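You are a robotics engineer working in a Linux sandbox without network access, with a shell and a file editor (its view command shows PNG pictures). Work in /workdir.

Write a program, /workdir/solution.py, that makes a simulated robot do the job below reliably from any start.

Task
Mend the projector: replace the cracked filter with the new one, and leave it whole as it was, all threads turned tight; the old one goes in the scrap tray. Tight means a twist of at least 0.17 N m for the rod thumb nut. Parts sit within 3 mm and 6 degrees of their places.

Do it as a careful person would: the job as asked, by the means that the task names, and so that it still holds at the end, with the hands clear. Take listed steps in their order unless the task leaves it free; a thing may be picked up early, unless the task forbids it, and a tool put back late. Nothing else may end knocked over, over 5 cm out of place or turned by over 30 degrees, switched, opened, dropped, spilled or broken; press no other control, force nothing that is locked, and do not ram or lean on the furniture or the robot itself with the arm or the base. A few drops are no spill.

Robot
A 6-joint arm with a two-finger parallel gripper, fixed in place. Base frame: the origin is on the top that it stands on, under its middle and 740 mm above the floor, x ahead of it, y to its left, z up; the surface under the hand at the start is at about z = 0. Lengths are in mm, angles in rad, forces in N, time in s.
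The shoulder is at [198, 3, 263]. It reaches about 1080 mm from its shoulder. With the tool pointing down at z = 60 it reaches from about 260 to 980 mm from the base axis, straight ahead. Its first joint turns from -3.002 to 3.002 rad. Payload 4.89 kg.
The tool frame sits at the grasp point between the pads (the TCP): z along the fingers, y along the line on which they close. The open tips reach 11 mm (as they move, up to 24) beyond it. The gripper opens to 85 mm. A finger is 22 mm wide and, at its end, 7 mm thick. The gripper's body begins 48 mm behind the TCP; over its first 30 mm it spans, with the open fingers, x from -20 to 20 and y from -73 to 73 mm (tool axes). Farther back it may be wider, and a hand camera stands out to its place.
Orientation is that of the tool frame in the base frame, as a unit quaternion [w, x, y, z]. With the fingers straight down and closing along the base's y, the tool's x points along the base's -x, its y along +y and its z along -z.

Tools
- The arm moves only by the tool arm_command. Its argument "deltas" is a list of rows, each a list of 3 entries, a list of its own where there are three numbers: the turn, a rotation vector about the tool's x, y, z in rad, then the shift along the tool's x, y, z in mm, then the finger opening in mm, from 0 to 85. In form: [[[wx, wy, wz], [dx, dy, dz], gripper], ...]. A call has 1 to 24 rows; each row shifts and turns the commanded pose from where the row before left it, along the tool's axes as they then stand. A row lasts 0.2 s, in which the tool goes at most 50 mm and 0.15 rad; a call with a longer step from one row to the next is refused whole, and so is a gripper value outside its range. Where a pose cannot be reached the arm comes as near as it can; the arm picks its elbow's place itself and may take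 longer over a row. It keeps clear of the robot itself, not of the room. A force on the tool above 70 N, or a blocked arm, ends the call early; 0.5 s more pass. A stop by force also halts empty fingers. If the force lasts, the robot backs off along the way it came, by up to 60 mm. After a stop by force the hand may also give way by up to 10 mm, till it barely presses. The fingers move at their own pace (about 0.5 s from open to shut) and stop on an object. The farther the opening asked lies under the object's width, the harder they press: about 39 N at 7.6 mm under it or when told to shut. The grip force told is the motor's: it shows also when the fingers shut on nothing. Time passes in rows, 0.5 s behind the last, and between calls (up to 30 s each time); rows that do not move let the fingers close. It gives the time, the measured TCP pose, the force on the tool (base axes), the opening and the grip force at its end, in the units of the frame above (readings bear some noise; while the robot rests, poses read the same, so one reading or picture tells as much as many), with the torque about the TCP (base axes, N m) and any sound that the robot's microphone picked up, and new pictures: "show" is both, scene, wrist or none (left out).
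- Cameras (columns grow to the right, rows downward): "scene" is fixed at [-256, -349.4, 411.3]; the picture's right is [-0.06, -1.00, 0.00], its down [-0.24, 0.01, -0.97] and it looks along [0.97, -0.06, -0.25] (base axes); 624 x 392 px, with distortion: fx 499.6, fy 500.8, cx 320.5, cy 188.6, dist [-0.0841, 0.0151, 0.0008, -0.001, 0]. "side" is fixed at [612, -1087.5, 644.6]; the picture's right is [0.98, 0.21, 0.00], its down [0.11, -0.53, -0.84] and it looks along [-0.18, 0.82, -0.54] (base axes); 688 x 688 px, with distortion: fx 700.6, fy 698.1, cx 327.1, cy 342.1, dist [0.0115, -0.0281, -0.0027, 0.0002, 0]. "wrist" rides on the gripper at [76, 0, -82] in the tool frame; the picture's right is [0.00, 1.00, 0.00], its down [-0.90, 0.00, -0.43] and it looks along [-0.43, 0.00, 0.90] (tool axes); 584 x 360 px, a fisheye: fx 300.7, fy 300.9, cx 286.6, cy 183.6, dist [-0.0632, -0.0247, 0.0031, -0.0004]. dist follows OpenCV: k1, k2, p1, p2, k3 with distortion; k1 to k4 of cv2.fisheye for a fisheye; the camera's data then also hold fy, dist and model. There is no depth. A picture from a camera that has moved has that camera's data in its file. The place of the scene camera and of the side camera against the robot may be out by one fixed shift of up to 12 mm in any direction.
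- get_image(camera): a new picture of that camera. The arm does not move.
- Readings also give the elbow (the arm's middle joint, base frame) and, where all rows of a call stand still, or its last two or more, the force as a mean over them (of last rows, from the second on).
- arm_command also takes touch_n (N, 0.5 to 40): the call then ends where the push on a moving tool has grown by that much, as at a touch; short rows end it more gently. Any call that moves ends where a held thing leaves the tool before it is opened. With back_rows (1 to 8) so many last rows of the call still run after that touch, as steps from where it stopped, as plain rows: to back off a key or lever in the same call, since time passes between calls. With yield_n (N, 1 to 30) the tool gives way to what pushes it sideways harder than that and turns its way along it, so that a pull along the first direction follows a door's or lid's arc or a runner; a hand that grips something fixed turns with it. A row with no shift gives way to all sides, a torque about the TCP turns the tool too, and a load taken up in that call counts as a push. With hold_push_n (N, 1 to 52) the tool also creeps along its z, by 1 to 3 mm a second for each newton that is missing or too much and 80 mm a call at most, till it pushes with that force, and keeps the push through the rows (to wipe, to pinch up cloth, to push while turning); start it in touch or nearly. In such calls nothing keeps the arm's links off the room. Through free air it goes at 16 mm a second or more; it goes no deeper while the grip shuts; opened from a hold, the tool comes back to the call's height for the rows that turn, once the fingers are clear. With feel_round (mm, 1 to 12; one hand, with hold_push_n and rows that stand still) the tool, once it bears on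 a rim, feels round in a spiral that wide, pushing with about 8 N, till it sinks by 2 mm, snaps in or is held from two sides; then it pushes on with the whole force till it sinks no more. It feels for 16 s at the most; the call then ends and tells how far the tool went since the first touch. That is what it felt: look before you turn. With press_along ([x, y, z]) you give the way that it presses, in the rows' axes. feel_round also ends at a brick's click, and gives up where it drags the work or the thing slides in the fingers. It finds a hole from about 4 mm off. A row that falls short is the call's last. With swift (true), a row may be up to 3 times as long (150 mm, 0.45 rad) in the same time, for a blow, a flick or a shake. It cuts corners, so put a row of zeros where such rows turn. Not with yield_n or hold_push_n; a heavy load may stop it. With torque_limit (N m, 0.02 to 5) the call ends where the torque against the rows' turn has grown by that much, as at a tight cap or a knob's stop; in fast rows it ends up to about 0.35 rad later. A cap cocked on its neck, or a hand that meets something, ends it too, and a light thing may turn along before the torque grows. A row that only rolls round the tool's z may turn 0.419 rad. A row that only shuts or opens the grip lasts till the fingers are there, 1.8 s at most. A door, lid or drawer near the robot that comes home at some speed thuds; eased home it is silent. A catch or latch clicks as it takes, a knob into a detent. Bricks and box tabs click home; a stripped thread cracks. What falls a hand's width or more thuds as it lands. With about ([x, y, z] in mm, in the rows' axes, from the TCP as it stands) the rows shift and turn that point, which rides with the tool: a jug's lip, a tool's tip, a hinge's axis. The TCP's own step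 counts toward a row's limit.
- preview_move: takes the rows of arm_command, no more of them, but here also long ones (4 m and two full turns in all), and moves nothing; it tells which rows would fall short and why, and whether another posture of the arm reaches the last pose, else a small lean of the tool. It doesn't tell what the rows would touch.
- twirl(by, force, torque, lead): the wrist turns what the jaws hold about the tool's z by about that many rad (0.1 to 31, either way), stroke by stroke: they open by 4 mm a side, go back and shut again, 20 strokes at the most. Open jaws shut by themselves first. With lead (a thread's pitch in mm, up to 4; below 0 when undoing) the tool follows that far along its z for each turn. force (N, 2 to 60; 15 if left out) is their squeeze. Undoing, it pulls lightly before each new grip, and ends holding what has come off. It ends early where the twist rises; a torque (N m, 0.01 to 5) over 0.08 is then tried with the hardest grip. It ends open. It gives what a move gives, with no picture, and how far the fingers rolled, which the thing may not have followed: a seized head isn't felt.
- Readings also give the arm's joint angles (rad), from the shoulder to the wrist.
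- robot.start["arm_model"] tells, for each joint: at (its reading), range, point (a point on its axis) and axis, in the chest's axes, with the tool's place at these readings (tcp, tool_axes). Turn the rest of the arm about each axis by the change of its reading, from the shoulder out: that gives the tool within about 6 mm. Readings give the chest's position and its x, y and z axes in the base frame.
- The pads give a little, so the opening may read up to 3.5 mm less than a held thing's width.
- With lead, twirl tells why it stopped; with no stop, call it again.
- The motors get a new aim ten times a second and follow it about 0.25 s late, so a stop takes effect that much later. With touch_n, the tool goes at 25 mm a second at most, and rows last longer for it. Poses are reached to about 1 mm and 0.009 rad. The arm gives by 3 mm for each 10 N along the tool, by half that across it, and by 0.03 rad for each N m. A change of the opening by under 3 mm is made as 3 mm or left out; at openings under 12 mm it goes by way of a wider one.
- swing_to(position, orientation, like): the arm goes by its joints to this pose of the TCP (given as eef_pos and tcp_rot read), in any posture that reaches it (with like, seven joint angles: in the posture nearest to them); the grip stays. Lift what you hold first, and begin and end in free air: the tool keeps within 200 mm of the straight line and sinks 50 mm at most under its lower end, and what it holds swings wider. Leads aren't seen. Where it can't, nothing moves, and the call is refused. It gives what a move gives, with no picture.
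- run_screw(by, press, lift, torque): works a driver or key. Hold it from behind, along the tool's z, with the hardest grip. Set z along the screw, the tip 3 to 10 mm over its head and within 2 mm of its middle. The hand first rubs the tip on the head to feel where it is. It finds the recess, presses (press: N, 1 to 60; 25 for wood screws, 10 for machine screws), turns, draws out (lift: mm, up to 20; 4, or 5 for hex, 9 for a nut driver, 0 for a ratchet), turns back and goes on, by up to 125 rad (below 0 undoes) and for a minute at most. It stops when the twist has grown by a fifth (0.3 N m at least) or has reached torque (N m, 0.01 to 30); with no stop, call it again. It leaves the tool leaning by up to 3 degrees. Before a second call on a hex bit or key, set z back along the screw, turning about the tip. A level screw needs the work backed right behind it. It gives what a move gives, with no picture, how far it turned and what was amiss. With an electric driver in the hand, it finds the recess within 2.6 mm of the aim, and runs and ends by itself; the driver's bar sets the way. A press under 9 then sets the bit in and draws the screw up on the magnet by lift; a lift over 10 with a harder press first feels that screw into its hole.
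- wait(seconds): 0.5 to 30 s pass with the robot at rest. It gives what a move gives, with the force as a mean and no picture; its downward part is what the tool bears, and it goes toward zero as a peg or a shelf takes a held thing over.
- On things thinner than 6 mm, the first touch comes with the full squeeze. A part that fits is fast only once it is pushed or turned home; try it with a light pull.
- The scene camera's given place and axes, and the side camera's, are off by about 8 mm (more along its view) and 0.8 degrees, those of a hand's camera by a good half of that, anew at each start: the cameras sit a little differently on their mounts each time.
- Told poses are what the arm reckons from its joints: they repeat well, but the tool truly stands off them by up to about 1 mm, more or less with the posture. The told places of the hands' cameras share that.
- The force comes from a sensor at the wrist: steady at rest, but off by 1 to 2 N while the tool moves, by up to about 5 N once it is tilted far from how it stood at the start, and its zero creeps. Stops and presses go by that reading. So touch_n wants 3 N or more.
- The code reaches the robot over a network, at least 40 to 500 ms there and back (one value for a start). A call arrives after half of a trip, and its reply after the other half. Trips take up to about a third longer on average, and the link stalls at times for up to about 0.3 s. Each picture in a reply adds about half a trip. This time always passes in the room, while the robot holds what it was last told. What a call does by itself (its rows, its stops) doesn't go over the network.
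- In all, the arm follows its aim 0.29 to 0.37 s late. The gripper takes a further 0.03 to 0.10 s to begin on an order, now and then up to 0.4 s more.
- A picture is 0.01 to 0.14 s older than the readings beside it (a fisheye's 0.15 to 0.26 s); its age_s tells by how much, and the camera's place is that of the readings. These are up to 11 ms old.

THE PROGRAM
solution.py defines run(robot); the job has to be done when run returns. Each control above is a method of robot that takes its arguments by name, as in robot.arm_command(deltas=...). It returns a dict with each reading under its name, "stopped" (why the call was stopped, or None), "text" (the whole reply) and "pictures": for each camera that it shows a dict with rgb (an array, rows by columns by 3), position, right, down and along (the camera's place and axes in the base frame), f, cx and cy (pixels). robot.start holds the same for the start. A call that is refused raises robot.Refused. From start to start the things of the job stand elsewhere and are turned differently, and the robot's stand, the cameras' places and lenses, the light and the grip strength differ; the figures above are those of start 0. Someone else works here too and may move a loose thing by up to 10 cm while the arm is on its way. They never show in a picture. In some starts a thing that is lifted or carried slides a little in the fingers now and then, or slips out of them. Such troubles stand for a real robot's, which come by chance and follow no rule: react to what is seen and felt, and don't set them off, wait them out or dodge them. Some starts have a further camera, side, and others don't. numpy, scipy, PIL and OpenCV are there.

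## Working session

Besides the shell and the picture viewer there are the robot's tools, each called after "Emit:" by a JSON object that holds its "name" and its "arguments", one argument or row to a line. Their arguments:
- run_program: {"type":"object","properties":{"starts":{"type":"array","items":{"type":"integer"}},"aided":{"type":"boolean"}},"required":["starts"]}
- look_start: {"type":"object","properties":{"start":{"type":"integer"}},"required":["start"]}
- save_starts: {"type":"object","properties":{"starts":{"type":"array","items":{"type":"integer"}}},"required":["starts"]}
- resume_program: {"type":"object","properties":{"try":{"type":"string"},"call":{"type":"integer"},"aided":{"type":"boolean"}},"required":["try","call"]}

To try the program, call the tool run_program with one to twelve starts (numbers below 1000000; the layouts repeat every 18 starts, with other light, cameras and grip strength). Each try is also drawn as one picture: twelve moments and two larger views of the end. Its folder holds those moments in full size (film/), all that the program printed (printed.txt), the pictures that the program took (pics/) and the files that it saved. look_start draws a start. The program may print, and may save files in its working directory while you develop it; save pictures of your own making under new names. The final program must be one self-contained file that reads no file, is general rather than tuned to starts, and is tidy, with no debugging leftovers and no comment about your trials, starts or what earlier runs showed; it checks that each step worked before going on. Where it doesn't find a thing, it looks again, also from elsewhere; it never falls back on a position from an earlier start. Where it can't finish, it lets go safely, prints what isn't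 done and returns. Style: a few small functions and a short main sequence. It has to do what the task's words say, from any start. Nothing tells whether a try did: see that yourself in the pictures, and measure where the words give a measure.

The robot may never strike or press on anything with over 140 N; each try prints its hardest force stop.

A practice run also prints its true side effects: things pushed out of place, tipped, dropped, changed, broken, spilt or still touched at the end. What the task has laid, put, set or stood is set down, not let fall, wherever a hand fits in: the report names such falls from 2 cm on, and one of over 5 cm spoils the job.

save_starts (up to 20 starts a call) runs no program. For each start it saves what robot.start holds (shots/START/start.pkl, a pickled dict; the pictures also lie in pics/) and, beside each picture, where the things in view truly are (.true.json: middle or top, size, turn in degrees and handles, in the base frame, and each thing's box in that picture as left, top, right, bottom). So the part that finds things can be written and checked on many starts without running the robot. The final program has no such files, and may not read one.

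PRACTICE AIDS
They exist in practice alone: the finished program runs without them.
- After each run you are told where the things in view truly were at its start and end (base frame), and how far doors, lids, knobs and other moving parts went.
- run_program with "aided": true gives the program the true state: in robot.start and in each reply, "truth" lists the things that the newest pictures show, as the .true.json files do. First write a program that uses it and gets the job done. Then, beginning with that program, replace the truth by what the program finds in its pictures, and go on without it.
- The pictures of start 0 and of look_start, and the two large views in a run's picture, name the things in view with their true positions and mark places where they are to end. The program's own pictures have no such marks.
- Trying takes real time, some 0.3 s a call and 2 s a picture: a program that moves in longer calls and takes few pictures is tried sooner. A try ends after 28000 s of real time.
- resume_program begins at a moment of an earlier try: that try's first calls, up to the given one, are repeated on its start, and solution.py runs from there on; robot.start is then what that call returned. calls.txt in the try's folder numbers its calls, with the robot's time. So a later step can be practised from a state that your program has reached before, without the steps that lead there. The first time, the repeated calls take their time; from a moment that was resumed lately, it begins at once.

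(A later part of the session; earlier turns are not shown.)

```bash
cd /workdir; cat dev/p1_vision.py
```

```text
"""Mend the projector: undo its two thumb nuts, swap the cracked filter for the new one, tighten the nuts."""
from collections import deque, namedtuple
from itertools import chain, combinations, product

import cv2
import numpy as np
from scipy import ndimage
from scipy.optimize import least_squares
from scipy.spatial.transform import Rotation

# Sizes of the parts (mm); heights are those of undersides, above the bench.
ROD_X, ROD_TOP, THREAD_START = 34.0, 112.0, 100.0
FILTER_SEAT, FILTER_TOP, NUT_SEAT, TRAY_FLOOR = 76.0, 88.0, 94.0, 4.0
PITCH = 1.0
TIGHT = 0.30  # N m; the task asks for 0.17 at least

# Heights of the tool point for passing over the projector, and over everything on the bench.
NEAR, HIGH = 150.0, 340.0
ROUNDS = 24  # attempts at one step


class Setback(Exception):
    """Something went wrong, and the step is to be tried again."""


# ---------------------------------------------------------------- poses (4 x 4 matrices)

def frame(position=(0, 0, 0), turn=(0, 0, 0)):
    pose = np.eye(4)
    pose[:3, :3], pose[:3, 3] = Rotation.from_rotvec(turn).as_matrix(), position
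    return pose


def upright(xy, z, heading=0.0):
    return frame((xy[0], xy[1], z), (0, 0, heading))


def downward(xy, z, heading):
    """The tool pointing down, with its camera side toward the heading."""
    return upright(xy, z, heading) @ frame(turn=(np.pi, 0, 0))


def place(pose, points):
    return np.asarray(points, float) @ pose[:3, :3].T + pose[:3, 3]


def xy_of(pose):
    return pose[:2, 3]


def heading_of(pose):
    return np.arctan2(pose[1, 0], pose[0, 0])


def tilt_of(pose):
    return np.arccos(np.clip(pose[2, 2], -1, 1))


def turn_of(pose):
    return Rotation.from_matrix(pose[:3, :3]).as_rotvec()


def at_height(pose, z):
    return frame((0, 0, z - pose[2, 3])) @ pose


def raised(pose, rise):
    return frame((0, 0, rise)) @ pose


def apart(a, b):
    return np.linalg.norm(xy_of(a) - xy_of(b))


def along(angle):
    return np.stack([np.cos(angle), np.sin(angle)], -1)


def wrap(angle):
    return (angle + np.pi) % (2 * np.pi) - np.pi


def grid(centre, half, cell, z):
    steps = np.arange(-half, half + cell, cell)
    x, y = np.meshgrid(centre[0] + steps, centre[1] + steps)
    return np.stack([x, y, np.full_like(x, z)], -1)


# ---------------------------------------------------------------- what the parts look like

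# An outline has a row for each edge point: its place, its outward normal, the normal of the face that it
# bounds, the colour that is stronger inside and, for a rim that shows only against the background, the slants
# of view from which it does so, with its face turned toward the camera and away from it.
BRASS, BLUE, RED, DARK = (.5, .5, -1), (-.5, -.5, 1), (1, -.5, -.5), (-.2, -.2, -.2)


def circle(radius, z, colour, face=1, rim=(0, 0), count=48):
    normals = along(np.arange(count) * 2 * np.pi / count)
    return np.array([[radius * u, radius * v, z, u, v, 0, 0, 0, face, *colour, *rim] for u, v in normals])


def rectangle(half_x, half_y, z, colour, face=1, rim=(0, 0)):
    rows = [[s * half_x, t * half_y, z, s, 0] for s in (-1, 1) for t in np.linspace(-.8, .8, 9)]
    rows += [[t * half_x, s * half_y, z, 0, s] for s in (-1, 1) for t in np.linspace(-.85, .85, 15)]
    return np.array([[*row, 0, 0, 0, face, *colour, *rim] for row in rows])


def moved(outline, pose):
    normals = outline[:, 3:9].reshape(-1, 3) @ pose[:3, :3].T
    return np.c_[place(pose, outline[:, :3]), normals.reshape(-1, 6), outline[:, 9:]]


def at_rods(outline, z=0.0):
    return np.vstack([moved(outline, frame((x, 0, z))) for x in (-ROD_X, ROD_X)])


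KNURL = np.vstack([circle(12, 15, BRASS, 1, (.02, .25)), circle(12, 4.2, BRASS, -1, (.02, .25)),
                   circle(6.6, 0, BRASS, -1, (-.8, .8), 72),
                   circle(3.6, 14.8, BLUE, 1, count=24), circle(3.6, .3, BLUE, -1, count=24)])
GLASS = circle(13.6, 11, BLUE)
PLATE = np.vstack([GLASS, rectangle(42, 22, 11.5, BLUE), at_rods(circle(3.6, 18, DARK, count=24)),
                   circle(13.6, 0, DARK, -1), rectangle(42, 22, 0, BLUE, -1), at_rods(circle(3.6, 0, DARK, -1, count=24))])
RIMS = np.vstack([rectangle(62.5, 47.5, 22, RED, 1, (.02, .02)), rectangle(62.5, 47.5, 0, RED, -1, (.02, .02))])

# How far a pose may be off a guess, along and about its own axes.
FLAT = (10, 10, 0, 0, 0, .2)           # a thing that stands at a known height
RAISED = (10, 10, 10, 0, 0, .2)        # an upright thing whose height is in doubt
LOOSE = (10, 10, 10, .3, .3, .2)       # a thing that may have fallen
THREADED = (.5, .5, 5, 0, 0, 0)        # a thing somewhere along the rods
PINCHED = (4, 1, 4, 0, 0, .02)         # a thing that can slide between the pads

# A kind of thing: its outline; the colour, height and diameter of the patch that it is noticed by; the turn after
# which it looks the same again; how it may lie; its width; and the share of its outline that pictures have to show.
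Kind = namedtuple("Kind", "outline colour height diameter period spread width least")
NUT = Kind(KNURL, BRASS, 9, 25, 0, LOOSE, 24.5, .6)
FILTER = Kind(PLATE, BLUE, 11, 27, np.pi, LOOSE, 44, .6)
FILTER_FACE_DOWN = FILTER._replace(colour=DARK, height=0)
FITTED_FILTER = FILTER._replace(outline=GLASS, least=.7)
TRAY = Kind(RIMS, RED, 12, 128, np.pi, FLAT, 95, .45)
PROJECTOR = Kind(np.vstack([moved(GLASS, frame((0, 0, FILTER_SEAT))), at_rods(KNURL, NUT_SEAT)]),
                 BLUE, FILTER_SEAT + 11, 27, np.pi, RAISED, 44, .75)

Thing = namedtuple("Thing", "share kind pose")


def strength(rgb, bench, colour):
    """How strongly each pixel has the colour, whatever the light; DARK stands for a dark spot on a pale plate."""
    if colour == DARK:
        return 3 * ndimage.black_tophat(ndimage.gaussian_filter(np.maximum(rgb / bench @ BLUE, 0), 1), 27)
    r, g, b = np.moveaxis(np.log(rgb + 8), -1, 0)
    if colour == BRASS:
        return g - b - np.log(bench[1] / bench[2]) - np.maximum(r - g - .4, 0) - np.maximum(g - r, 0)
    return r - g - abs(g - b) / 2 if colour == RED else 1.5 * (b - np.maximum(r, g))


# ---------------------------------------------------------------- pictures

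class View:
    """One picture; mount is the camera's shift and turn from its told place."""

    def __init__(self, picture, mount=np.zeros(6)):
        self.lens, self.mount = picture, mount
        self.rgb = cv2.GaussianBlur(picture["rgb"].astype(np.float32), (0, 0), .6)
        self.origin = np.array(picture["position"], float)
        self.axes = np.array([picture["right"], picture["down"], picture["along"]], float)
        self.bench = self.bench_colour()
        self.floor = self.floor_heights()

    def project(self, points, mount=None):
        mount, lens = self.mount if mount is None else mount, self.lens
        seen = ((points - self.origin) @ self.axes.T - mount[:3]) @ Rotation.from_rotvec(mount[3:]).as_matrix()
        off = np.hypot(seen[..., 0], seen[..., 1]) + 1e-9
        angle = np.arctan2(off, seen[..., 2])
        fisheye = lens.get("model") == "fisheye"
        radius = angle if fisheye else np.tan(angle)
        radius = radius * (1 + sum(k * radius ** (2 * i + 2)
                                   for i, k in enumerate(lens.get("dist", [])[:4 if fisheye else 2])))
        pixels = seen[..., :2] * (radius / off)[..., None] * [lens["f"], lens.get("fy", lens["f"])]
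        return np.where((angle < (1.1 if fisheye else .8))[..., None], pixels + [lens["cx"], lens["cy"]], -99)

    def sightline(self, point, heights):
        """Where the ray that shows this point passes these heights."""
        ray = point - self.origin - self.mount[:3] @ self.axes
        return point + np.outer(heights - point[2], ray / ray[2])

    def colours(self, pixels):
        return cv2.remap(self.rgb, pixels.astype(np.float32), None, cv2.INTER_LINEAR)

    def bench_colour(self):
        """The commonest beige of the picture."""
        rgb = cv2.blur(self.rgb, (9, 9))[::4, ::4].reshape(-1, 3) + 1
        warmth = np.log(rgb[:, :2].mean(1) / rgb[:, 2])
        beige = (warmth > .03) & (warmth < .5) & (abs(np.log(rgb[:, 0] / rgb[:, 1])) < .3) & (rgb.sum(1) > 120)
        if beige.sum() < 50:
            return np.median(rgb, 0)
        return np.median(rgb[beige & (warmth >= np.percentile(warmth[beige], 60))], 0)

    def floor_heights(self):
        """For each pixel, the height down to which its ray is known to be free: to bare bench, or to the tray."""
        smooth = cv2.GaussianBlur(self.rgb, (0, 0), 1.4)
        r, g, b = np.moveaxis(np.log((smooth + 8) / (self.bench + 8)), -1, 0)
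        light, warmth = (r + g + b) / 3, (r + g) / 2 - b
        plain = cv2.morphologyEx(light, cv2.MORPH_GRADIENT, np.ones((3, 3), np.uint8)) < .06
        bare = plain & (abs(warmth) < .075) & (abs(r - g) < .07) & (light > -.8)
        floor = np.full(bare.shape, np.inf, np.float32)
        for mask, height, least in ((strength(smooth, self.bench, RED) > .35, 24, 900), (bare, 0, 6000)):
            labels, _ = ndimage.label(ndimage.binary_opening(mask, np.ones((5, 5))))
            sizes = np.bincount(labels.ravel())
            papery = np.bincount(labels.ravel(), warmth.ravel()) < -.04 * sizes
            floor[(labels > 0) & ((sizes > least) & ~papery)[labels]] = height
        return floor

    def floor_behind(self, points):
        pixels = np.moveaxis(self.project(points)[..., ::-1], -1, 0)
        return ndimage.map_coordinates(self.floor, pixels, order=0, cval=np.inf)


def patches(view, kind, centre, half):
    """Middles of the patches with the kind's colour and about its size, were it standing on the bench."""
    cell = kind.diameter / 20
    points = grid(centre, half, cell, kind.height)
    level, found = strength(view.colours(view.project(points)), view.bench, kind.colour), []
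    for threshold in (.6, .35, .2):
        mask = ndimage.binary_fill_holes(ndimage.binary_closing(level > threshold, iterations=2))
        labels, _ = ndimage.label(ndimage.binary_opening(mask, iterations=2))
        sizes = 2 * cell * np.sqrt(np.bincount(labels.ravel()) / np.pi) / kind.diameter
        least, most = (.55, 1.9) if kind.spread is LOOSE else (.7, 1.3)
        found += [points[labels == label].mean(0) for label in np.flatnonzero((least < sizes) & (sizes < most))]
    return distinct(found, kind.diameter / 3)


def distinct(points, gap):
    kept = []
    for point in points:
        if all(np.linalg.norm(point - other) > gap for other in kept):
            kept.append(point)
    return kept


def crossings(views, kind, centre, half):
    """The points where the rays to a patch of the kind meet from two views, the closest meetings first."""
    heights = np.arange(ROD_TOP + 25)
    rays = [[view.sightline(point, heights) for point in patches(view, kind, centre, half)] for view in views]
    meetings = []
    for first, second in chain.from_iterable(product(*pair) for pair in combinations(rays, 2)):
        gaps = np.linalg.norm(first - second, axis=1)
        meetings += [(gaps.min(), *(first + second)[gaps.argmin()] / 2)] * int(gaps.min() < 4)
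    return distinct((np.array(point) for _, *point in sorted(meetings)), 5)


def edge_profiles(view, outline, pose, reach):
    """For each edge point that shows: its row, pixel and normal, and the fall of its colour across the edge."""
    points, normals, faces, colours, rims = np.split(moved(outline, pose), [3, 6, 9, 12], axis=1)
    pixels, sight = view.project(points), view.origin - points
    distance = np.linalg.norm(sight, axis=1)
    tangent = view.project(points + .1 * np.cross(faces, normals)) - pixels
    across = tangent[:, ::-1] * [1, -1] / (np.linalg.norm(tangent, axis=1, keepdims=True) + 1e-9)
    outward = view.project(points + .1 * (normals + np.sign(rims[:, 1:]) * faces)) - pixels
    across *= np.sign((outward * across).sum(1, keepdims=True))
    side, face = ((vectors * sight).sum(1) / distance for vectors in (normals, faces))
    shows = np.where(rims[:, 1], np.where(face > 0, side < rims[:, 0], side > rims[:, 1]), face > .25)
    shows &= ((pixels > 4) & (pixels < np.array(view.rgb.shape[1::-1]) - 5)).all(1)
    span = np.ceil(max(3, reach * view.lens["f"] / distance.mean()))
    steps = np.arange(-span, span + .1, .5)
    levels = (view.colours(pixels[:, None] + steps[:, None] * across[:, None]) / view.bench * colours[:, None]).sum(2)
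    fall = -2 * ndimage.gaussian_filter1d(levels, 1.6, 1, 1, mode="nearest")
    return outline[shows], pixels[shows], across[shows], steps, fall[shows]


def find_edges(view, outline, pose, reach):
    """The edges found within reach (mm) of the outline, and the share of it that lies on an edge."""
    outline, pixels, across, steps, fall = edge_profiles(view, outline, pose, reach)
    peak = np.clip(fall.argmax(1), 1, len(steps) - 2)
    before, top, after = (fall[np.arange(len(peak)), peak + i] for i in (-1, 0, 1))
    shift = steps[peak] + .25 * (before - after) / np.minimum(before - 2 * top + after, -1e-9)
    good = (top >= np.maximum(before, after)) & (top > .018)
    share = (good & (abs(shift) < 1)).sum() / max(len(good), 30)
    return (outline[good, :3], (pixels + shift[:, None] * across)[good], across[good]), share


def misfit(view, edges, pose, mount=None):
    points, pixels, across = edges
    return ((view.project(place(pose, points), mount) - pixels) * across).sum(1)


def solve(errors, spread, start=None):
    """Robust least squares, for values that are expected within their spread of zero."""
    spread = np.array(spread, float)
    start = np.zeros(len(spread)) if start is None else start / np.maximum(spread, 1e-9)
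    return spread * least_squares(lambda v: np.append(errors(v * spread), .5 * v), start, loss="soft_l1",
                                  f_scale=.4, max_nfev=15, diff_step=None, ftol=1e-4).x


def fit(views, kind, guess, spread, reach=5.0):
    """The thing within reach (mm) of the guess whose outline lies best on the edges in these views."""
    change, pose, spread = np.zeros(6), guess, np.multiply(spread, [1, 1, 1, 1, 1, kind.period > 0])
    for part in (1, .7, .45, .25, .15):
        edges = [find_edges(view, kind.outline, pose, reach * part)[0] for view in views]
        if sum(len(found[0]) for found in edges) < 12:
            return Thing(0.0, kind, guess)
        change = solve(lambda v: np.concatenate([misfit(view, found, guess @ frame(v[:3], v[3:]))
                                                 for view, found in zip(views, edges)]), spread, change)
        pose = guess @ frame(change[:3], change[3:])
    return Thing(np.mean(sorted(find_edges(view, kind.outline, pose, 0)[1] for view in views)[-2:]), kind, pose)


def best(things):
    """The best match among them; None if none is good enough."""
    return max((thing for thing in things if thing.share > thing.kind.least),
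               key=lambda thing: thing.share, default=None)


def match(views, kind, middle):
    """The thing of this kind that has its patch here, however it is turned; None if there is none."""
    def likeliest(poses, outline, count):
        def contrast(pose):
            falls = (edge_profiles(view, outline, pose, kind.diameter / 12)[-1] for view in views)
            return sum(np.sqrt(np.maximum(fall.max(1), 0)).sum() / max(len(fall), 30) for fall in falls)
        return sorted(poses, key=contrast)[-count:]

    def spins(pose):
        return [pose @ frame(turn=(0, 0, angle)) for angle in np.arange(0, kind.period + .01, .1)]

    guesses = [frame(middle, (*tilt * along(2.4 * i), 0)) @ frame((0, 0, -kind.height))
               for i, tilt in enumerate(np.arccos(np.linspace(1, -1, 150)))]
    if kind.spread is LOOSE:
        round_part = kind.outline[np.hypot(*kind.outline[:, :2].T) < 14]
        guesses = likeliest(guesses, round_part, 6) + guesses[:1]
        guesses = [likeliest(spins(pose), kind.outline, 1)[0] for pose in guesses]
        guesses += [pose @ frame((0, 0, 2 * kind.height), (np.pi, 0, 0)) for pose in guesses if kind is NUT]
    else:
        guesses = likeliest(spins(guesses[0]), kind.outline, 4)
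    return best(fit(views, kind, guess, kind.spread, max(5, kind.diameter / 10)) for guess in guesses)


def spot(views, kind, centre, half):
    """The things of this kind that these views show within half of the centre, the best matches first."""
    if kind.spread is LOOSE:
        middles = crossings(views, kind, centre, half)
    else:
        middles = distinct(chain.from_iterable(patches(view, kind, centre, half) for view in views), 5)
    return sorted(filter(None, (match(views, kind, middle) for middle in middles)), key=lambda thing: -thing.share)


def is_cracked(views, pose):
    """Whether pale lines run across the blue glass of the filter at this pose."""
    view = max(views, key=lambda view: find_edges(view, GLASS, pose, 0)[1])
    points = grid((0, 0), 11.5, .5, 11)
    red, _, blue = np.moveaxis(view.colours(view.project(place(pose, points))), -1, 0)
    lines = ndimage.white_tophat(ndimage.gaussian_filter(red, 1.5), 11) / blue.mean()
    return np.percentile(lines[np.hypot(points[..., 0], points[..., 1]) < 10], 90) > .06


def calibrate(sightings):
    """The wrist camera's mount error and the projector's pose, from views of it as (view, rough pose)."""
    guess = upright(np.mean([xy_of(pose) for _, pose in sightings], 0), 0, heading_of(sightings[0][1]))
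    poses = [pose @ frame(turn=(0, 0, np.pi * (pose[:2, 0] @ guess[:2, 0] < 0))) for _, pose in sightings]
    values = np.zeros(12)
    for _ in range(3):
        edges = [(view, find_edges(view, PROJECTOR.outline, pose, 1)[0]) for (view, _), pose in zip(sightings, poses)]
        values = solve(lambda v: np.concatenate([misfit(view, found, guess @ frame(v[6:9], v[9:]), v[:6])
                                                 for view, found in edges]), (5, 5, 10, .01, .01, .01) + FLAT, values)
        poses = [guess @ frame(values[6:9], values[9:])] * len(poses)
        for view, _ in sightings:
            view.mount = values[:6]
    share = np.mean([find_edges(view, PROJECTOR.outline, poses[0], 0)[1] for view, _ in sightings])
    return values[:6], poses[0], share
```

```bash
cd /workdir; cat dev/p2_hand.py
```

```text
# ---------------------------------------------------------------- the arm

ARM_AXIS, ARM_OFFSET = np.array([60.0, 0.0]), 133.0


def polar(xy):
    x, y = np.moveaxis(xy - ARM_AXIS, -1, 0)
    return np.hypot(x, y), np.arctan2(y, x)


def rest_heading(xy):
    """The tool's heading at this place with the last joint in the middle of its range."""
    radius, bearing = polar(xy)
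    return bearing - np.arcsin(np.minimum(ARM_OFFSET / radius, 1)) + np.pi


def roll_of(pose):
    return wrap(heading_of(pose) - rest_heading(xy_of(pose)))


def path(start, goals, step):
    """Tool poses from start by way of the goals, round the arm's axis and within the last joint's range."""
    poses = []
    for pair in zip([start, *goals], goals):
        first, last = (np.r_[polar(xy_of(p)), p[2, 3], rest_heading(xy_of(p)) + roll_of(p),
                             turn_of(np.linalg.inv(downward((0, 0), 0, heading_of(p))) @ p)] for p in pair)
        change = last - first
        length = np.linalg.norm(change[:3] * [1, max(first[0], last[0]), 1])
        count = int(max(length / step, (abs(change[3]) + np.linalg.norm(change[4:])) / .14)) + 1
        for radius, bearing, z, heading, *lean in np.linspace(first, last, count + 1)[1:]:
            poses.append(downward(ARM_AXIS + radius * along(bearing), z, heading) @ frame(turn=lean))
    return poses


def tip_depth(opening):
    return np.interp(opening, [24, 44, 60, 85], [24.4, 22.3, 19.3, 11.4])


def hand_points(opening):
    """Points on the outside of the fingers, knuckles, palm, wrist and camera, in the tool's frame."""
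    half, tip = opening / 2, tip_depth(opening)
    corners = [(11, half + 8, tip), (11, half + 14, tip - 20), (14, half + 20, tip - 36), (14, half + 32, tip - 46),
               (14, (half + 101) / 2, tip / 2 - 60), (14, 69, -75), (38, 25, -62), (40, 30, -150), (55, 45, -240)]
    points = [(a * x, b * y, z) for x, y, z in corners for a in (-1, 0, 1) for b in (-1, 1)]
    return np.array(points + [(x, y, z) for x, z in ((60, -85), (85, -75), (108, -90)) for y in (-20, 0, 20)])


class Room:
    """A map of the heights down to which the room has been seen to be free."""
    CELL, LEVELS, TALLEST = 5.0, (1, 8, 16, 25, 35, 45, 55, 65, ROD_TOP + 3, 135, 160, 190, 220), 285

    def __init__(self, views=()):
        self.cells, self.views = grid((400, 0), 1000, self.CELL, 0)[..., :2], deque(maxlen=30)
        self.heights = np.full(self.cells.shape[:2], np.inf)
        for view in views:
            self.add(view)

    def add(self, view):
        self.views.append(view)
        near = np.linalg.norm(self.cells - view.origin[:2], axis=-1) < 500
        for z in self.LEVELS:
            doubt = near & (self.heights > z)
            free = view.floor_behind(np.c_[self.cells[doubt], np.full(doubt.sum(), z)]) < z
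            self.heights[doubt] = np.where(free, z, self.heights[doubt])
        # No wall can stand between the arm and the places where the bench has been seen.
        seen = (self.heights < 5) | (polar(self.cells)[0] < 100)
        hull = cv2.fillConvexPoly(np.zeros(seen.shape, np.uint8), cv2.convexHull(np.argwhere(seen)[:, ::-1].copy()), 1)
        self.heights[(hull > 0) & (self.heights > self.TALLEST)] = self.TALLEST

    def add_projector(self, pose):
        """Mark its rods, and take the room over it as free, in a funnel."""
        x, y = np.moveaxis((self.cells - xy_of(pose)) @ pose[:2, :2], -1, 0)
        self.heights = np.minimum(self.heights, np.interp(np.hypot(x, y), [100, 190], [FILTER_TOP, 210], right=np.inf))
        self.heights[np.hypot(abs(x) - ROD_X, y) < 14] = ROD_TOP + 3

    def index(self, points):
        return np.moveaxis((points[..., 1::-1] - self.cells[0, 0, ::-1]) / self.CELL, -1, 0)

    def depths(self, points, margin):
        """How far each point lies under the highest thing that may stand within the margin (mm) of it."""
        heights = ndimage.maximum_filter(self.heights, int(2 * margin / self.CELL) + 1)
        return ndimage.map_coordinates(heights, self.index(points), order=0, cval=np.inf) - points[..., 2]

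    def free_spots(self, start, taken):
        """Some places in easy reach, with bare bench round them and on the way there from start; the best first."""
        room = np.min([ndimage.distance_transform_edt(self.heights < 5) * self.CELL]
                      + [np.linalg.norm(self.cells - xy, axis=-1) for xy in taken], 0)
        way = self.index(start + np.multiply.outer(np.linspace(0, 1, 16), self.cells - start))
        cramped = np.maximum(1 - ndimage.map_coordinates(room, way, order=0) / 45, 0).mean(0)
        radius = polar(self.cells)[0]
        score = (np.minimum(room, 90) - (.15 + .5 * cramped) * np.linalg.norm(self.cells - start, axis=-1)
                 - .5 * np.maximum(abs(radius - 550) - 190, 0))
        usable = (room > 25) & (radius > 325) & (abs(rest_heading(self.cells) - np.pi) < 1.75)
        order = np.argsort(np.where(usable, -score, np.inf).ravel())[:min(1500, usable.sum())]
        return distinct(self.cells.reshape(-1, 2)[order], 60)[:6]


class Hand:
    """The robot's hand and its camera, with what they have seen and done so far."""

    def __init__(self, robot):
        self.robot, self.state, self.opening, self.load = robot, robot.start, 85.0, None
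        self.aim, self.mount, self.room = self.pose(), np.zeros(6), Room()
        self.tried, self.placed = [], []

    def pose(self):
        w, x, y, z = self.state["tcp_rot"]
        return frame(self.state["eef_pos"], Rotation.from_quat([x, y, z, w]).as_rotvec())

    def holds(self):
        return self.state["grip_width"] > self.opening + 4 and self.state["finger_force"] > 8

    def points(self):
        """Points on the hand and its load, in the tool's frame."""
        if not self.load:
            return hand_points(self.opening)
        return np.vstack([hand_points(self.state["grip_width"]), place(self.load.pose, self.load.kind.outline[::3, :3])])

    def rows(self, poses):
        steps = [np.linalg.inv(a) @ b for a, b in zip([self.aim] + poses, poses)]
        return [[turn_of(step).tolist(), step[:3, 3].tolist(), self.opening] for step in steps]

    def command(self, rows, **options):
        self.state = self.robot.arm_command(deltas=rows, **options)
        if self.load and not self.holds():
            self.load, self.aim = None, self.pose()
            raise Setback("the part slipped out of the fingers")

    def stay(self, **options):
        self.command(self.rows([self.aim]), **options)

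    def grip(self, opening):
        self.opening, self.load = float(opening), None
        self.stay()

    def look(self):
        self.stay(show="wrist")
        self.room.add(View(self.state["pictures"]["wrist"], self.mount))
        return self.room.views[-1]

    def advance(self, goals, step, **guard):
        """Go toward these poses in turn; tells whether it got to the last without a stop."""
        rows = self.rows(path(self.aim, goals, step))
        for first in range(0, len(rows), 24):
            self.command(rows[first:first + 24], **guard)
            if self.state["stopped"]:
                break
        error = np.linalg.inv(goals[-1]) @ self.pose()
        arrived = not self.state["stopped"] and np.linalg.norm(error[:3, 3]) < 6
        # Half of a small error is friction, the other half is taken as drift of the commanded pose.
        self.aim = goals[-1] @ frame(error[:3, 3] / 2, turn_of(error) / 2) if arrived else self.pose()
        return arrived

    def move(self, *goals):
        """Go by way of these poses; high up, where only walls stand, it goes slowly and stops at a touch."""
        if not self.advance(goals, 35.0, **({"touch_n": 15} if goals[-1][2, 3] > HIGH + 20 else {})):
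            raise Setback("the arm was stopped on its way")

    def settle(self, goal):
        """Go to the pose as exactly as the arm's friction lets it."""
        for _ in range(4):
            self.move(goal)
            if apart(self.pose(), goal) < .35:
                break

    def feel(self, goal, force=6.0):
        """Go slowly up or down to the pose, but stop at a touch that comes again; tells how much was left."""
        left = np.inf
        for _ in range(4):
            arrived = self.advance([goal], 4.0, touch_n=force)
            before, left = left, abs(self.pose()[2, 3] - goal[2, 3])
            if arrived or left > before - 1:
                break
        return left

    def feel_round(self, radius):
        self.stay(hold_push_n=10, feel_round=radius)
        self.aim = self.pose()

    def twirl(self, sense, torque):
        """Turn a nut in (sense 1) or out (-1) till the robot stops; tells why it did."""
        for _ in range(7):
            self.state = self.robot.twirl(by=31 * sense, lead=PITCH * sense, force=30, torque=torque)
            self.aim = self.pose()
            log("twirl", self.state["stopped"], self.state["fingers rolled"], self.state["eef_pos"])
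            if self.state["stopped"]:
                break
        return self.state["stopped"] or ""

    def lowest(self, poses):
        """For each pose, the least height at which the hand and its load are seen to have room; HIGH at most."""
        depths = self.room.depths(np.array([place(at_height(pose, 0), self.points()) for pose in poses]), 15)
        return np.minimum(depths.max(1) + 10, HIGH)

    def crowding(self, poses):
        """For each pose, how much of the room close round the hand is not seen to be free."""
        points = np.array([place(pose, self.points()) for pose in poses])
        return sum((self.room.depths(points, margin) > 2).sum(1) for margin in (0, 5, 10, 20)) / 60

    def reaches(self, *goals):
        poses = path(self.aim, goals, 35.0)
        poses = poses[::-(len(poses) // 24 + 1)][::-1]
        return "every row is in reach" in self.robot.preview_move(deltas=self.rows(poses))["text"]

    def route(self, goal, *beyond):
        """A way to above the goal that keeps low where there is room; None if no such way is in reach."""
        track = [at_height(self.aim, 0)] + path(at_height(self.aim, 0), [at_height(goal, 0)], 25.0)
        least = min(self.aim[2, 3], goal[2, 3])
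        needed = ndimage.maximum_filter1d(self.lowest(track), 3) if len(track) > 2 else np.zeros(2)
        for low, high in ((0, HIGH), (0, 280), (0, 230), (0, NEAR), (NEAR, HIGH), (230, HIGH)):
            heights = np.clip(needed, max(low, least), max(high, least))
            way = [at_height(pose, z) for pose, z in zip(track, heights)]
            way.append(at_height(goal, max(goal[2, 3], min(heights[-1], NEAR))))
            if self.reaches(*way, goal, *beyond):
                return way
        return None

    def travel(self, goal, *beyond):
        """Go to the pose, if it and those beyond it are in reach; tells whether they are."""
        way = self.route(goal, *beyond)
        if way:
            log("travel", [round(p[2, 3]) for p in way], goal[:3, 3])
            self.move(*way)
            if way[-1][2, 3] > goal[2, 3] + 1 and self.feel(goal, 7.0) > 3:
                raise Setback("something is in the way")
        return way is not None
```

```bash
cd /workdir; cat dev/p3_job.py; cat dev/p4_dev.py
```

```text
# ---------------------------------------------------------------- finding things

def views_from(hand, places, z):
    """Pictures from above these (place, turn), taken one by one from as near as there is reach and known room."""
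    if hand.aim[2, 3] < 60:
        hand.move(at_height(hand.aim, 70))
    hand.opening = 85.0
    for xy, turn in places:
        radius, bearing = polar(xy)
        for part in (0, .3, .6, 1):
            goal = downward(ARM_AXIS + (radius + part * (480 - radius)) * along(bearing), z, bearing + np.pi + turn)
            lowest = hand.lowest([goal])[0]
            if (lowest < HIGH or not hand.room.views) and hand.travel(at_height(goal, max(z, lowest))):
                yield hand.look()
                break


def views_of(hand, xy, z):
    return views_from(hand, [(xy, turn) for turn in (-1.2, 0, 1.2)], z)


def search(hand, centres):
    """Pictures from high up: first round these places, then all over the bench."""
    steps = (-70, -110), (-70, 110), (-240, 0), (120, -110), (120, 110), (-140, -280), (-140, 280)
    places = [place(upright(xy, 0, polar(xy)[1]), (*step, 0))[:2] for xy in centres for step in steps]
    places += [ARM_AXIS + radius * along(bearing) for radius in (350, 650) for bearing in np.arange(-2, 1.6, .5)]
    return views_from(hand, [(xy, 0) for xy in places], HIGH + 40)


def find_projector(hand):
    """Search for the projector, first round the red tray as the fixed cameras show it."""
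    fixed = [View(picture) for name, picture in hand.robot.start["pictures"].items() if name != "wrist"]
    for view in search(hand, [point[:2] for view in fixed for point in patches(view, TRAY, (400, -100), 850)][:1]):
        for rough in spot([view], PROJECTOR, view.origin, 480):
            if abs(rough.pose[2, 3]) < 30 and (projector := survey(hand, rough.pose)):
                return projector
    raise Setback("the projector is not to be seen")


def survey(hand, rough):
    """Look at the projector from several sides, which gives its exact pose and calibrates the camera."""
    square = heading_of(rough) + np.round((rest_heading(xy_of(rough)) - heading_of(rough)) / (np.pi / 2)) * np.pi / 2
    sightings = []
    for turn, back, side, z in ((0, 20, 0, 230), (-1, 15, 60, 160), (-1, 15, -60, 160), (0, 15, 60, 160),
                                (0, 15, -60, 160), (1, 15, 60, 160), (1, 15, -60, 160), (1, 20, 0, 150)):
        goal = downward(xy_of(rough), z, square + turn * np.pi / 2) @ frame((-back, side, 0))
        if hand.reaches(goal):
            hand.move(goal)
            view = hand.look()
            sightings += [(view, thing.pose) for thing in spot([view], PROJECTOR, xy_of(rough), 50)]
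    if len(sightings) < 5:
        return None
    hand.mount, pose, share = calibrate(sightings)
    log("cal", len(sightings), hand.mount[:3], hand.mount[3:] * 1e3, xy_of(pose), np.degrees(heading_of(pose)), share)
    hand.room = Room(View(view.lens, hand.mount) for view in hand.room.views)
    hand.room.add_projector(pose)
    return best([Thing(share, PROJECTOR, pose)])


def amid_bench(view, kind):
    """The places of the kind's patches that have bench or tray round them."""
    ring = np.c_[(abs(kind.outline[:, 0]).max() + 20) * along(np.arange(24) * np.pi / 12), np.zeros(24)]
    return [point[:2] for point in patches(view, kind, view.origin, 450)
            if np.isfinite(view.floor_behind(point + ring)).mean() > .35]


def leads(hand, projector, kinds):
    """Places where such a thing may lie: from the latest pictures, on the projector, then from a new search."""
    for kind, view in product(kinds, reversed(hand.room.views)):
        yield from amid_bench(view, kind)
    yield xy_of(projector)
    for view in search(hand, [xy_of(projector)]):
        yield from (xy for kind in kinds for xy in amid_bench(view, kind))


def lies_loose(thing, projector):
    """Whether the thing lies beside the projector or on top of it: it is no part of it, nor printed on the leaflet."""
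    points = place(np.linalg.inv(projector) @ thing.pose, thing.kind.outline[:, :3])
    (x, y, z), bottom = abs(points.mean(0)), points[:, 2].min()
    beside = (x > 45 or y > 25) and -6 < bottom < 28
    on_top = x < 50 and y < 30 and z > FILTER_SEAT and bottom < ROD_TOP + 3
    return beside or on_top and np.hypot(x - ROD_X, y) > 5


def locate(hand, projector, name, kinds, wanted=lambda views, thing: True):
    """Follow the leads, with a close look from three sides, till one of them is the loose thing that is wanted."""
    checked = []
    for xy in leads(hand, projector, kinds):
        if all(np.linalg.norm(xy - other) > 50 for other in checked):
            checked.append(xy)
            views = list(views_of(hand, xy, 100))
            for thing in (thing for kind in kinds if views for thing in spot(views, kind, xy, 2 * kind.width + 40)):
                log("seen", name, KN(thing), thing.pose[:3, 3], np.degrees([tilt_of(thing.pose), heading_of(thing.pose)]), thing.share, "lead", xy)
                if lies_loose(thing, projector) and wanted(views, thing):
                    return thing
    raise Setback(f"the {name} is not to be seen")


def locate_filter(hand, projector, cracked):
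    """The filter that is on the rods, else the loose one; one that is not face up may be either."""
    return (on_rods(hand, FITTED_FILTER, raised(projector, FILTER_SEAT))
            or locate(hand, projector, "cracked filter" if cracked else "new filter", [FILTER, FILTER_FACE_DOWN],
                      lambda views, thing: tilt_of(thing.pose) > 1 or is_cracked(views, thing.pose) == cracked))


def on_rods(hand, kind, seat):
    """The part that is on the rods, on this seat or over it; None if there is none."""
    views = list(views_of(hand, xy_of(seat), NEAR + 25))
    if len(views) < 2:
        raise Setback("the projector is out of reach")
    things = [fit(views, kind, at_height(seat, z), THREADED) for z in np.arange(seat[2, 3], ROD_TOP + 1, 6)]
    log("on rods", KN(things[0]), len(views), [(t.share, (t.pose - seat)[:3, 3]) for t in [max(things, key=lambda t: t.share)]])
    return best(thing for thing in things
                if apart(thing.pose, seat) < 3 and seat[2, 3] - 7 < thing.pose[2, 3] < ROD_TOP + 4)


def is_seated(thing, seat):
    return thing is not None and abs(thing.pose[2, 3] - seat[2, 3]) < 2.5


def is_askew(thing):
    return tilt_of(thing.pose) > (.1 if thing.kind.period else .35)


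# ---------------------------------------------------------------- handling

def grip_pose(thing, heading, lean=0.0, shift=0.0):
    """The tool's pose for holding the thing across its width, with the fingertips just above what it lies on."""
    x, y, z = place(thing.pose, (shift, 0, 8))
    sag = thing.kind.width / 2 * abs(thing.pose[2, 1]) * (thing.kind.period > 0)
    bottom = z - 8 if not is_askew(thing) else max(place(thing.pose, thing.kind.outline[:, :3])[:, 2].min(), 0)
    tips = downward((x, y), max(z - 6 - sag, bottom + 2 + 7 * abs(np.sin(lean))), heading)
    return tips @ frame(turn=(0, lean, 0)) @ frame((4 * np.sign(lean), 0, -tip_depth(thing.kind.width)))


def both_ways(xy, heading):
    """The heading and its opposite as far as the last joint has them in its range, the easier first."""
    rolls = wrap(heading - rest_heading(xy) + np.array([0, np.pi]))
    return [rest_heading(xy) + roll for roll in sorted(rolls, key=abs) if abs(roll) < 2.75]


def round_about(xy):
    """Headings for handling a round thing, the easier for the last joint first."""
    return rest_heading(xy) + .6 * np.array([0, 1, -1, 2, -2, 3, -3])


def pitch(forward, up):
    """The lean of the hand that would bring an axis upright; half a turn counts as positive."""
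    return wrap(np.arctan2(forward, up) - .6) + .6


def holds_on(thing):
    """The ways of gripping the thing, leaning so that a toppled one can be turned up; then ways that reach farther."""
    xy, (length, across, axis) = xy_of(thing.pose), thing.pose[:3, :3].T
    if thing.kind.period:
        length = length if abs(length[2]) < .7 else np.cross(across, (0, 0, 1))
        headings = spares = both_ways(xy, np.arctan2(length[1], length[0]))
        shifts = (0, 20, -20)
    else:
        on_side = [heading + turn for turn in (0, .3, -.3) for heading in both_ways(xy, np.arctan2(axis[1], axis[0]))]
        spares, shifts = round_about(xy), (0,)
        headings = on_side if abs(axis[2]) < .9 else spares
    leans = {heading: -.6 * np.fix(np.clip(pitch(axis[:2] @ along(heading), axis[2]), -1, 1)) for heading in headings}
    ways = dict.fromkeys((heading, part * lean) for part in (1, .5, 0) for heading, lean in leans.items())
    return ([grip_pose(thing, *way, shift) for shift in shifts[:3 if is_askew(thing) else 1] for way in ways],
            [grip_pose(thing, way, lean, shift) for lean, way, shift in product((.4, -.4, .7, -.7), spares, shifts)])


def rest_pose(hand, xy, z, heading):
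    """The tool's pose for setting its load down here, leaning so that the load is as upright as it can be."""
    x, y, down = hand.load.pose[:3, 2]
    most = 1.3 if hand.load.kind.period else 1.0
    lean = np.clip([-y, pitch(x, -down) * (abs(y) < .8), 0], [-.5, -.6, 0], [.5, most, 0])
    pose = downward(xy, 0, heading) @ frame(turn=(0, lean[1], 0)) @ frame(turn=(lean[0], 0, 0))
    pose[:2, 3] -= place(pose @ hand.load.pose, (0, 0, 8))[:2] - xy
    return raised(pose, z - place(pose, hand.points())[:, 2].min())


def approach(hand, *choices):
    """Go to just above a pose from the first list that has one in reach; roomy and untried poses come first."""
    for goals in filter(None, choices):
        tries = [sum(apart(goal, old) < 10 and abs(roll_of(goal) - roll_of(old)) < .2 for old in hand.tried)
                 for goal in goals]
        costs = hand.crowding(goals) + .002 * np.arange(len(goals)) + .15 * np.array(tries)
        log("costs", costs[:14], costs.argmin(), costs.min())
        for goal in (goals[i] for i in np.argsort(costs)):
            if hand.travel(raised(goal, 42), goal):
                hand.tried.append(goal)
                return goal
    raise Setback("the place is out of reach")


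def hover(hand, thing, *choices):
    """Approach one of these poses at the thing, and see that it is still there."""
    goal = approach(hand, *choices)
    seen = fit([hand.look()], thing.kind, thing.pose, (1, 1, 1, .02, .02, .02), 1.5)
    log("hover", seen.share, (seen.pose - thing.pose)[:3, 3], goal[:3, 3], np.degrees([heading_of(goal), np.pi - tilt_of(goal)]))
    if seen.share < .7 * thing.kind.least:
        raise Setback("the thing is not where it was seen")
    return goal


def over_rods(hand, goal):
    if not hand.travel(at_height(goal, NEAR), goal):
        raise Setback("the projector is out of reach")


def straddle(hand, goal, short=5.0):
    """Lower the open fingers round a thing; they may end that much short of the goal."""
    hand.settle(at_height(goal, hand.aim[2, 3]))
    left = hand.feel(goal, 7.0)
    log("straddle", left, hand.pose()[:3, 3] - goal[:3, 3])
    if left > short:
        hand.move(raised(hand.aim, 42))
        raise Setback("the fingers met something")


def let_go(hand, width):
    hand.grip(width + 14)
    hand.move(raised(hand.aim, 42))


def lift(hand, thing, rise):
    """Shut the fingers on the thing between them and draw it up; tells whether it is held square."""
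    square = not is_askew(thing) and tilt_of(hand.aim) > np.pi - .1
    pose = upright(xy_of(hand.aim), thing.pose[2, 3], heading_of(hand.aim)) if square else thing.pose
    hand.grip(thing.kind.width - 9 if square else 0)
    log("grip", hand.state["grip_width"], hand.state["finger_force"], hand.state["wrist_force"])
    if hand.holds() and 9 < hand.state["grip_width"] < thing.kind.width + 4:
        hand.load = Thing(thing.share, FILTER if thing.kind.period else NUT, np.linalg.inv(hand.pose()) @ pose)
        if hand.feel(raised(hand.aim, rise), 15.0) < 3:
            return square
    let_go(hand, thing.kind.width)
    raise Setback("the part could not be lifted")


def pick(hand, thing):
    """Pick the thing up and tell that it is held; one that can't be held square is only set right on the bench."""
    hand.grip(thing.kind.width + 14)
    straddle(hand, hover(hand, thing, *holds_on(thing)), 22 if is_askew(thing) else 7)
    if not lift(hand, thing, 42):
        park(hand)
    return hand.load is not None


def set_down(hand, goal):
    """Lower the held thing till it stands, and let go of it."""
    height = hand.feel(raised(goal, -12)) - 12
    log("set down", height, hand.state["eef_pos"], np.degrees(np.pi - tilt_of(goal)))
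    hand.placed.append(xy_of(goal))
    if not -11 < height < 16:
        raise Setback("the part does not stand where it should")
    let_go(hand, hand.state["grip_width"])


def park(hand):
    """Set the held thing down on a free part of the bench."""
    spots = hand.room.free_spots(xy_of(hand.aim), hand.placed)
    set_down(hand, approach(hand, [rest_pose(hand, xy, 0, heading) for xy in spots for heading in round_about(xy)]))


def slide_on(hand, seat):
    """Lower the held part over the rods onto its seat, feeling for them if it meets their tips, and let go."""
    over_rods(hand, seat @ np.linalg.inv(hand.load.pose))
    seen = fit([hand.look()], hand.load.kind, hand.pose() @ hand.load.pose, PINCHED)
    log("in hand", (np.linalg.inv(hand.pose()) @ seen.pose)[:3, 3], np.degrees(wrap(heading_of(seen.pose) - heading_of(hand.pose()))), seen.share, "was", hand.load.pose[:3, 3])
    goal = seat @ (np.linalg.inv(seen.pose) @ hand.pose() if seen.share > .5 else np.linalg.inv(hand.load.pose))
    hand.settle(raised(goal, ROD_TOP - seat[2, 3] + 7))
    for radius in (4, 8, None):
        height = hand.feel(raised(goal, -8)) - 8
        log("slide on", height, xy_of(hand.pose()) - xy_of(goal), hand.state["wrist_force"])
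        if height < 6:
            return let_go(hand, hand.load.kind.width)
        if radius:
            hand.feel_round(radius)
            goal[:2, 3] = xy_of(hand.aim)
    hand.feel(at_height(hand.aim, NEAR), 15.0)
    raise Setback("the part does not go onto the rods")


def turn_nut(hand, seat, nut, sense, torque):
    """Take hold of the nut on its rod and turn it; tells why the turning stopped."""
    goal = grip_pose(nut._replace(pose=at_height(seat, max(seat[2, 3], nut.pose[2, 3]))), rest_heading(xy_of(seat)))
    hand.grip(NUT.width + 14)
    over_rods(hand, goal)
    straddle(hand, goal)
    return hand.twirl(sense, torque)


# ---------------------------------------------------------------- the steps of the job
# Each step first looks: it tells that it is done only if it sees so, and otherwise does what is missing.

def take_off_nut(hand, projector, x):
    seat = projector @ frame((x, 0, NUT_SEAT))
    nut = on_rods(hand, NUT, seat)
    if nut is None:
        return True
    if "come off" not in turn_nut(hand, seat, nut, -1, .8):
        let_go(hand, NUT.width)
        raise Setback("the nut does not come off")
    lift(hand, nut._replace(pose=at_height(seat, hand.aim[2, 3] - tip_depth(NUT.width) - 2)), 18)
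    park(hand)
    return False


def scrap_filter(hand, projector):
    tray = locate(hand, projector, "scrap tray", [TRAY])
    old = locate_filter(hand, projector, cracked=True)
    inside = (abs(place(np.linalg.inv(tray.pose) @ old.pose, FILTER.outline[:, :3])) < [62, 47, 26]).all()
    was_set_down = any(np.linalg.norm(xy_of(old.pose) - xy) < 10 for xy in hand.placed[-1:])
    if inside and (was_set_down or len(hand.tried) > 8):
        return True
    if pick(hand, old):
        xy = xy_of(tray.pose)
        goals = [rest_pose(hand, xy, TRAY_FLOOR, heading) for heading in both_ways(xy, heading_of(tray.pose))]
        set_down(hand, hover(hand, tray, goals))
    return False


def fit_filter(hand, projector):
    seat = upright(xy_of(projector), FILTER_SEAT, both_ways(xy_of(projector), heading_of(projector))[0])
    new = locate_filter(hand, projector, cracked=False)
    if new.kind is FITTED_FILTER and is_seated(new, seat):
        return True
    if pick(hand, new):
        slide_on(hand, seat)
    return False


def fit_nut(hand, projector, x):
    seat = projector @ frame((x, 0, NUT_SEAT))
    nut = on_rods(hand, NUT, seat)
    if nut is None:
        if pick(hand, locate(hand, projector, "nut", [NUT])):
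            slide_on(hand, upright(xy_of(seat), THREAD_START, rest_heading(xy_of(seat))))
        return False
    if nut.pose[2, 3] < THREAD_START + 5:
        why = turn_nut(hand, seat, nut, 1, TIGHT)
        let_go(hand, NUT.width)
        if "torque asked for" in why and is_seated(on_rods(hand, NUT, seat), seat):
            return True
    take_off_nut(hand, projector, x)
    return False


def withdraw(hand):
    return hand.travel(at_height(hand.aim, max(hand.aim[2, 3], 230)))


def until_done(hand, step, *arguments):
    """Repeat the step, each time with an empty hand, till it tells that it is done; None if it never does."""
    hand.tried.clear()
    for _ in range(ROUNDS):
        try:
            if hand.load:
                park(hand)
            log("==", step.__name__, arguments[1:])
            if result := step(hand, *arguments):
                return result
        except (Setback, hand.robot.Refused) as setback:
            print(f"{step.__name__.replace('_', ' ')}: {setback}")
            log("SETBACK", setback)
    return None


def run(robot):
    hand = Hand(robot)
    steps = [("taking off the first nut", take_off_nut, -ROD_X),
             ("taking off the second nut", take_off_nut, ROD_X),
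             ("putting the cracked filter in the tray", scrap_filter),
             ("fitting the new filter", fit_filter),
             ("screwing on the first nut", fit_nut, -ROD_X),
             ("screwing on the second nut", fit_nut, ROD_X)]
    projector = until_done(hand, find_projector)
    while projector and steps and until_done(hand, steps[0][1], projector.pose, *steps[0][2:]):
        steps.pop(0)
    until_done(hand, withdraw)
    print("Not done: " + "; ".join(step[0] for step in steps) if steps else "The projector is mended.")


# ---- development only
import json as _json
np.set_printoptions(suppress=True, linewidth=200, precision=2)
_LOG = open("log.txt", "w", buffering=1)
_CALLS = open("trace.txt", "w", buffering=1)
_N = [0, 0.0]


def _fmt(x):
    if isinstance(x, (float, np.floating)):
        return round(float(x), 2)
    if isinstance(x, (list, tuple)):
        return [_fmt(v) for v in x]
    return x


def log(*a):
    print(f"#{_N[0]} {_N[1]:.0f}s", *[_fmt(x) for x in a], file=_LOG)


def KN(thing):
    return [k for k, v in globals().items() if v is thing.kind][0]


class _Spy:
    def __init__(self, robot):
        self._r, self.start, self.Refused = robot, robot.start, robot.Refused

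    def __getattr__(self, name):
        def call(**kw):
            r = getattr(self._r, name)(**kw)
            _N[0] += 1
            if name == "preview_move":
                print(_N[0], name, r["text"][:200], file=_CALLS)
                if "every" not in r["text"]:
                    log("PREVIEW", r["text"][:110])
                return r
            _N[1] = r.get("clock", _N[1])
            args = {k: (len(v), v[-1][2]) if k == "deltas" else v for k, v in kw.items()}
            skip = ("text", "pictures", "elbow", "chest position", "chest axes", "joint angles", "joints allow a turn about the tool's z of", "truth")
            print(_N[0], name, args, {k: v for k, v in r.items() if k not in skip}, file=_CALLS)
            if r.get("truth"):
                print("   truth", [(t["name"], t.get("centre"), t["yaw"], t.get("tilt")) for t in r["truth"] if "filter" in t["name"] or "nut" in t["name"] or "tray" in t["name"]], file=_CALLS)
            if r.get("stopped") and "as much as was asked" not in r["stopped"] and name != "twirl":
                log("STOP", r["stopped"], r.get("eef_pos"))
            if any("sound" in k or "heard" in k for k in r):
                log("SOUND", {k: v for k, v in r.items() if "sound" in k or "heard" in k})
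            return r
        return call


_run = run


def run(robot):
    _run(_Spy(robot))
```

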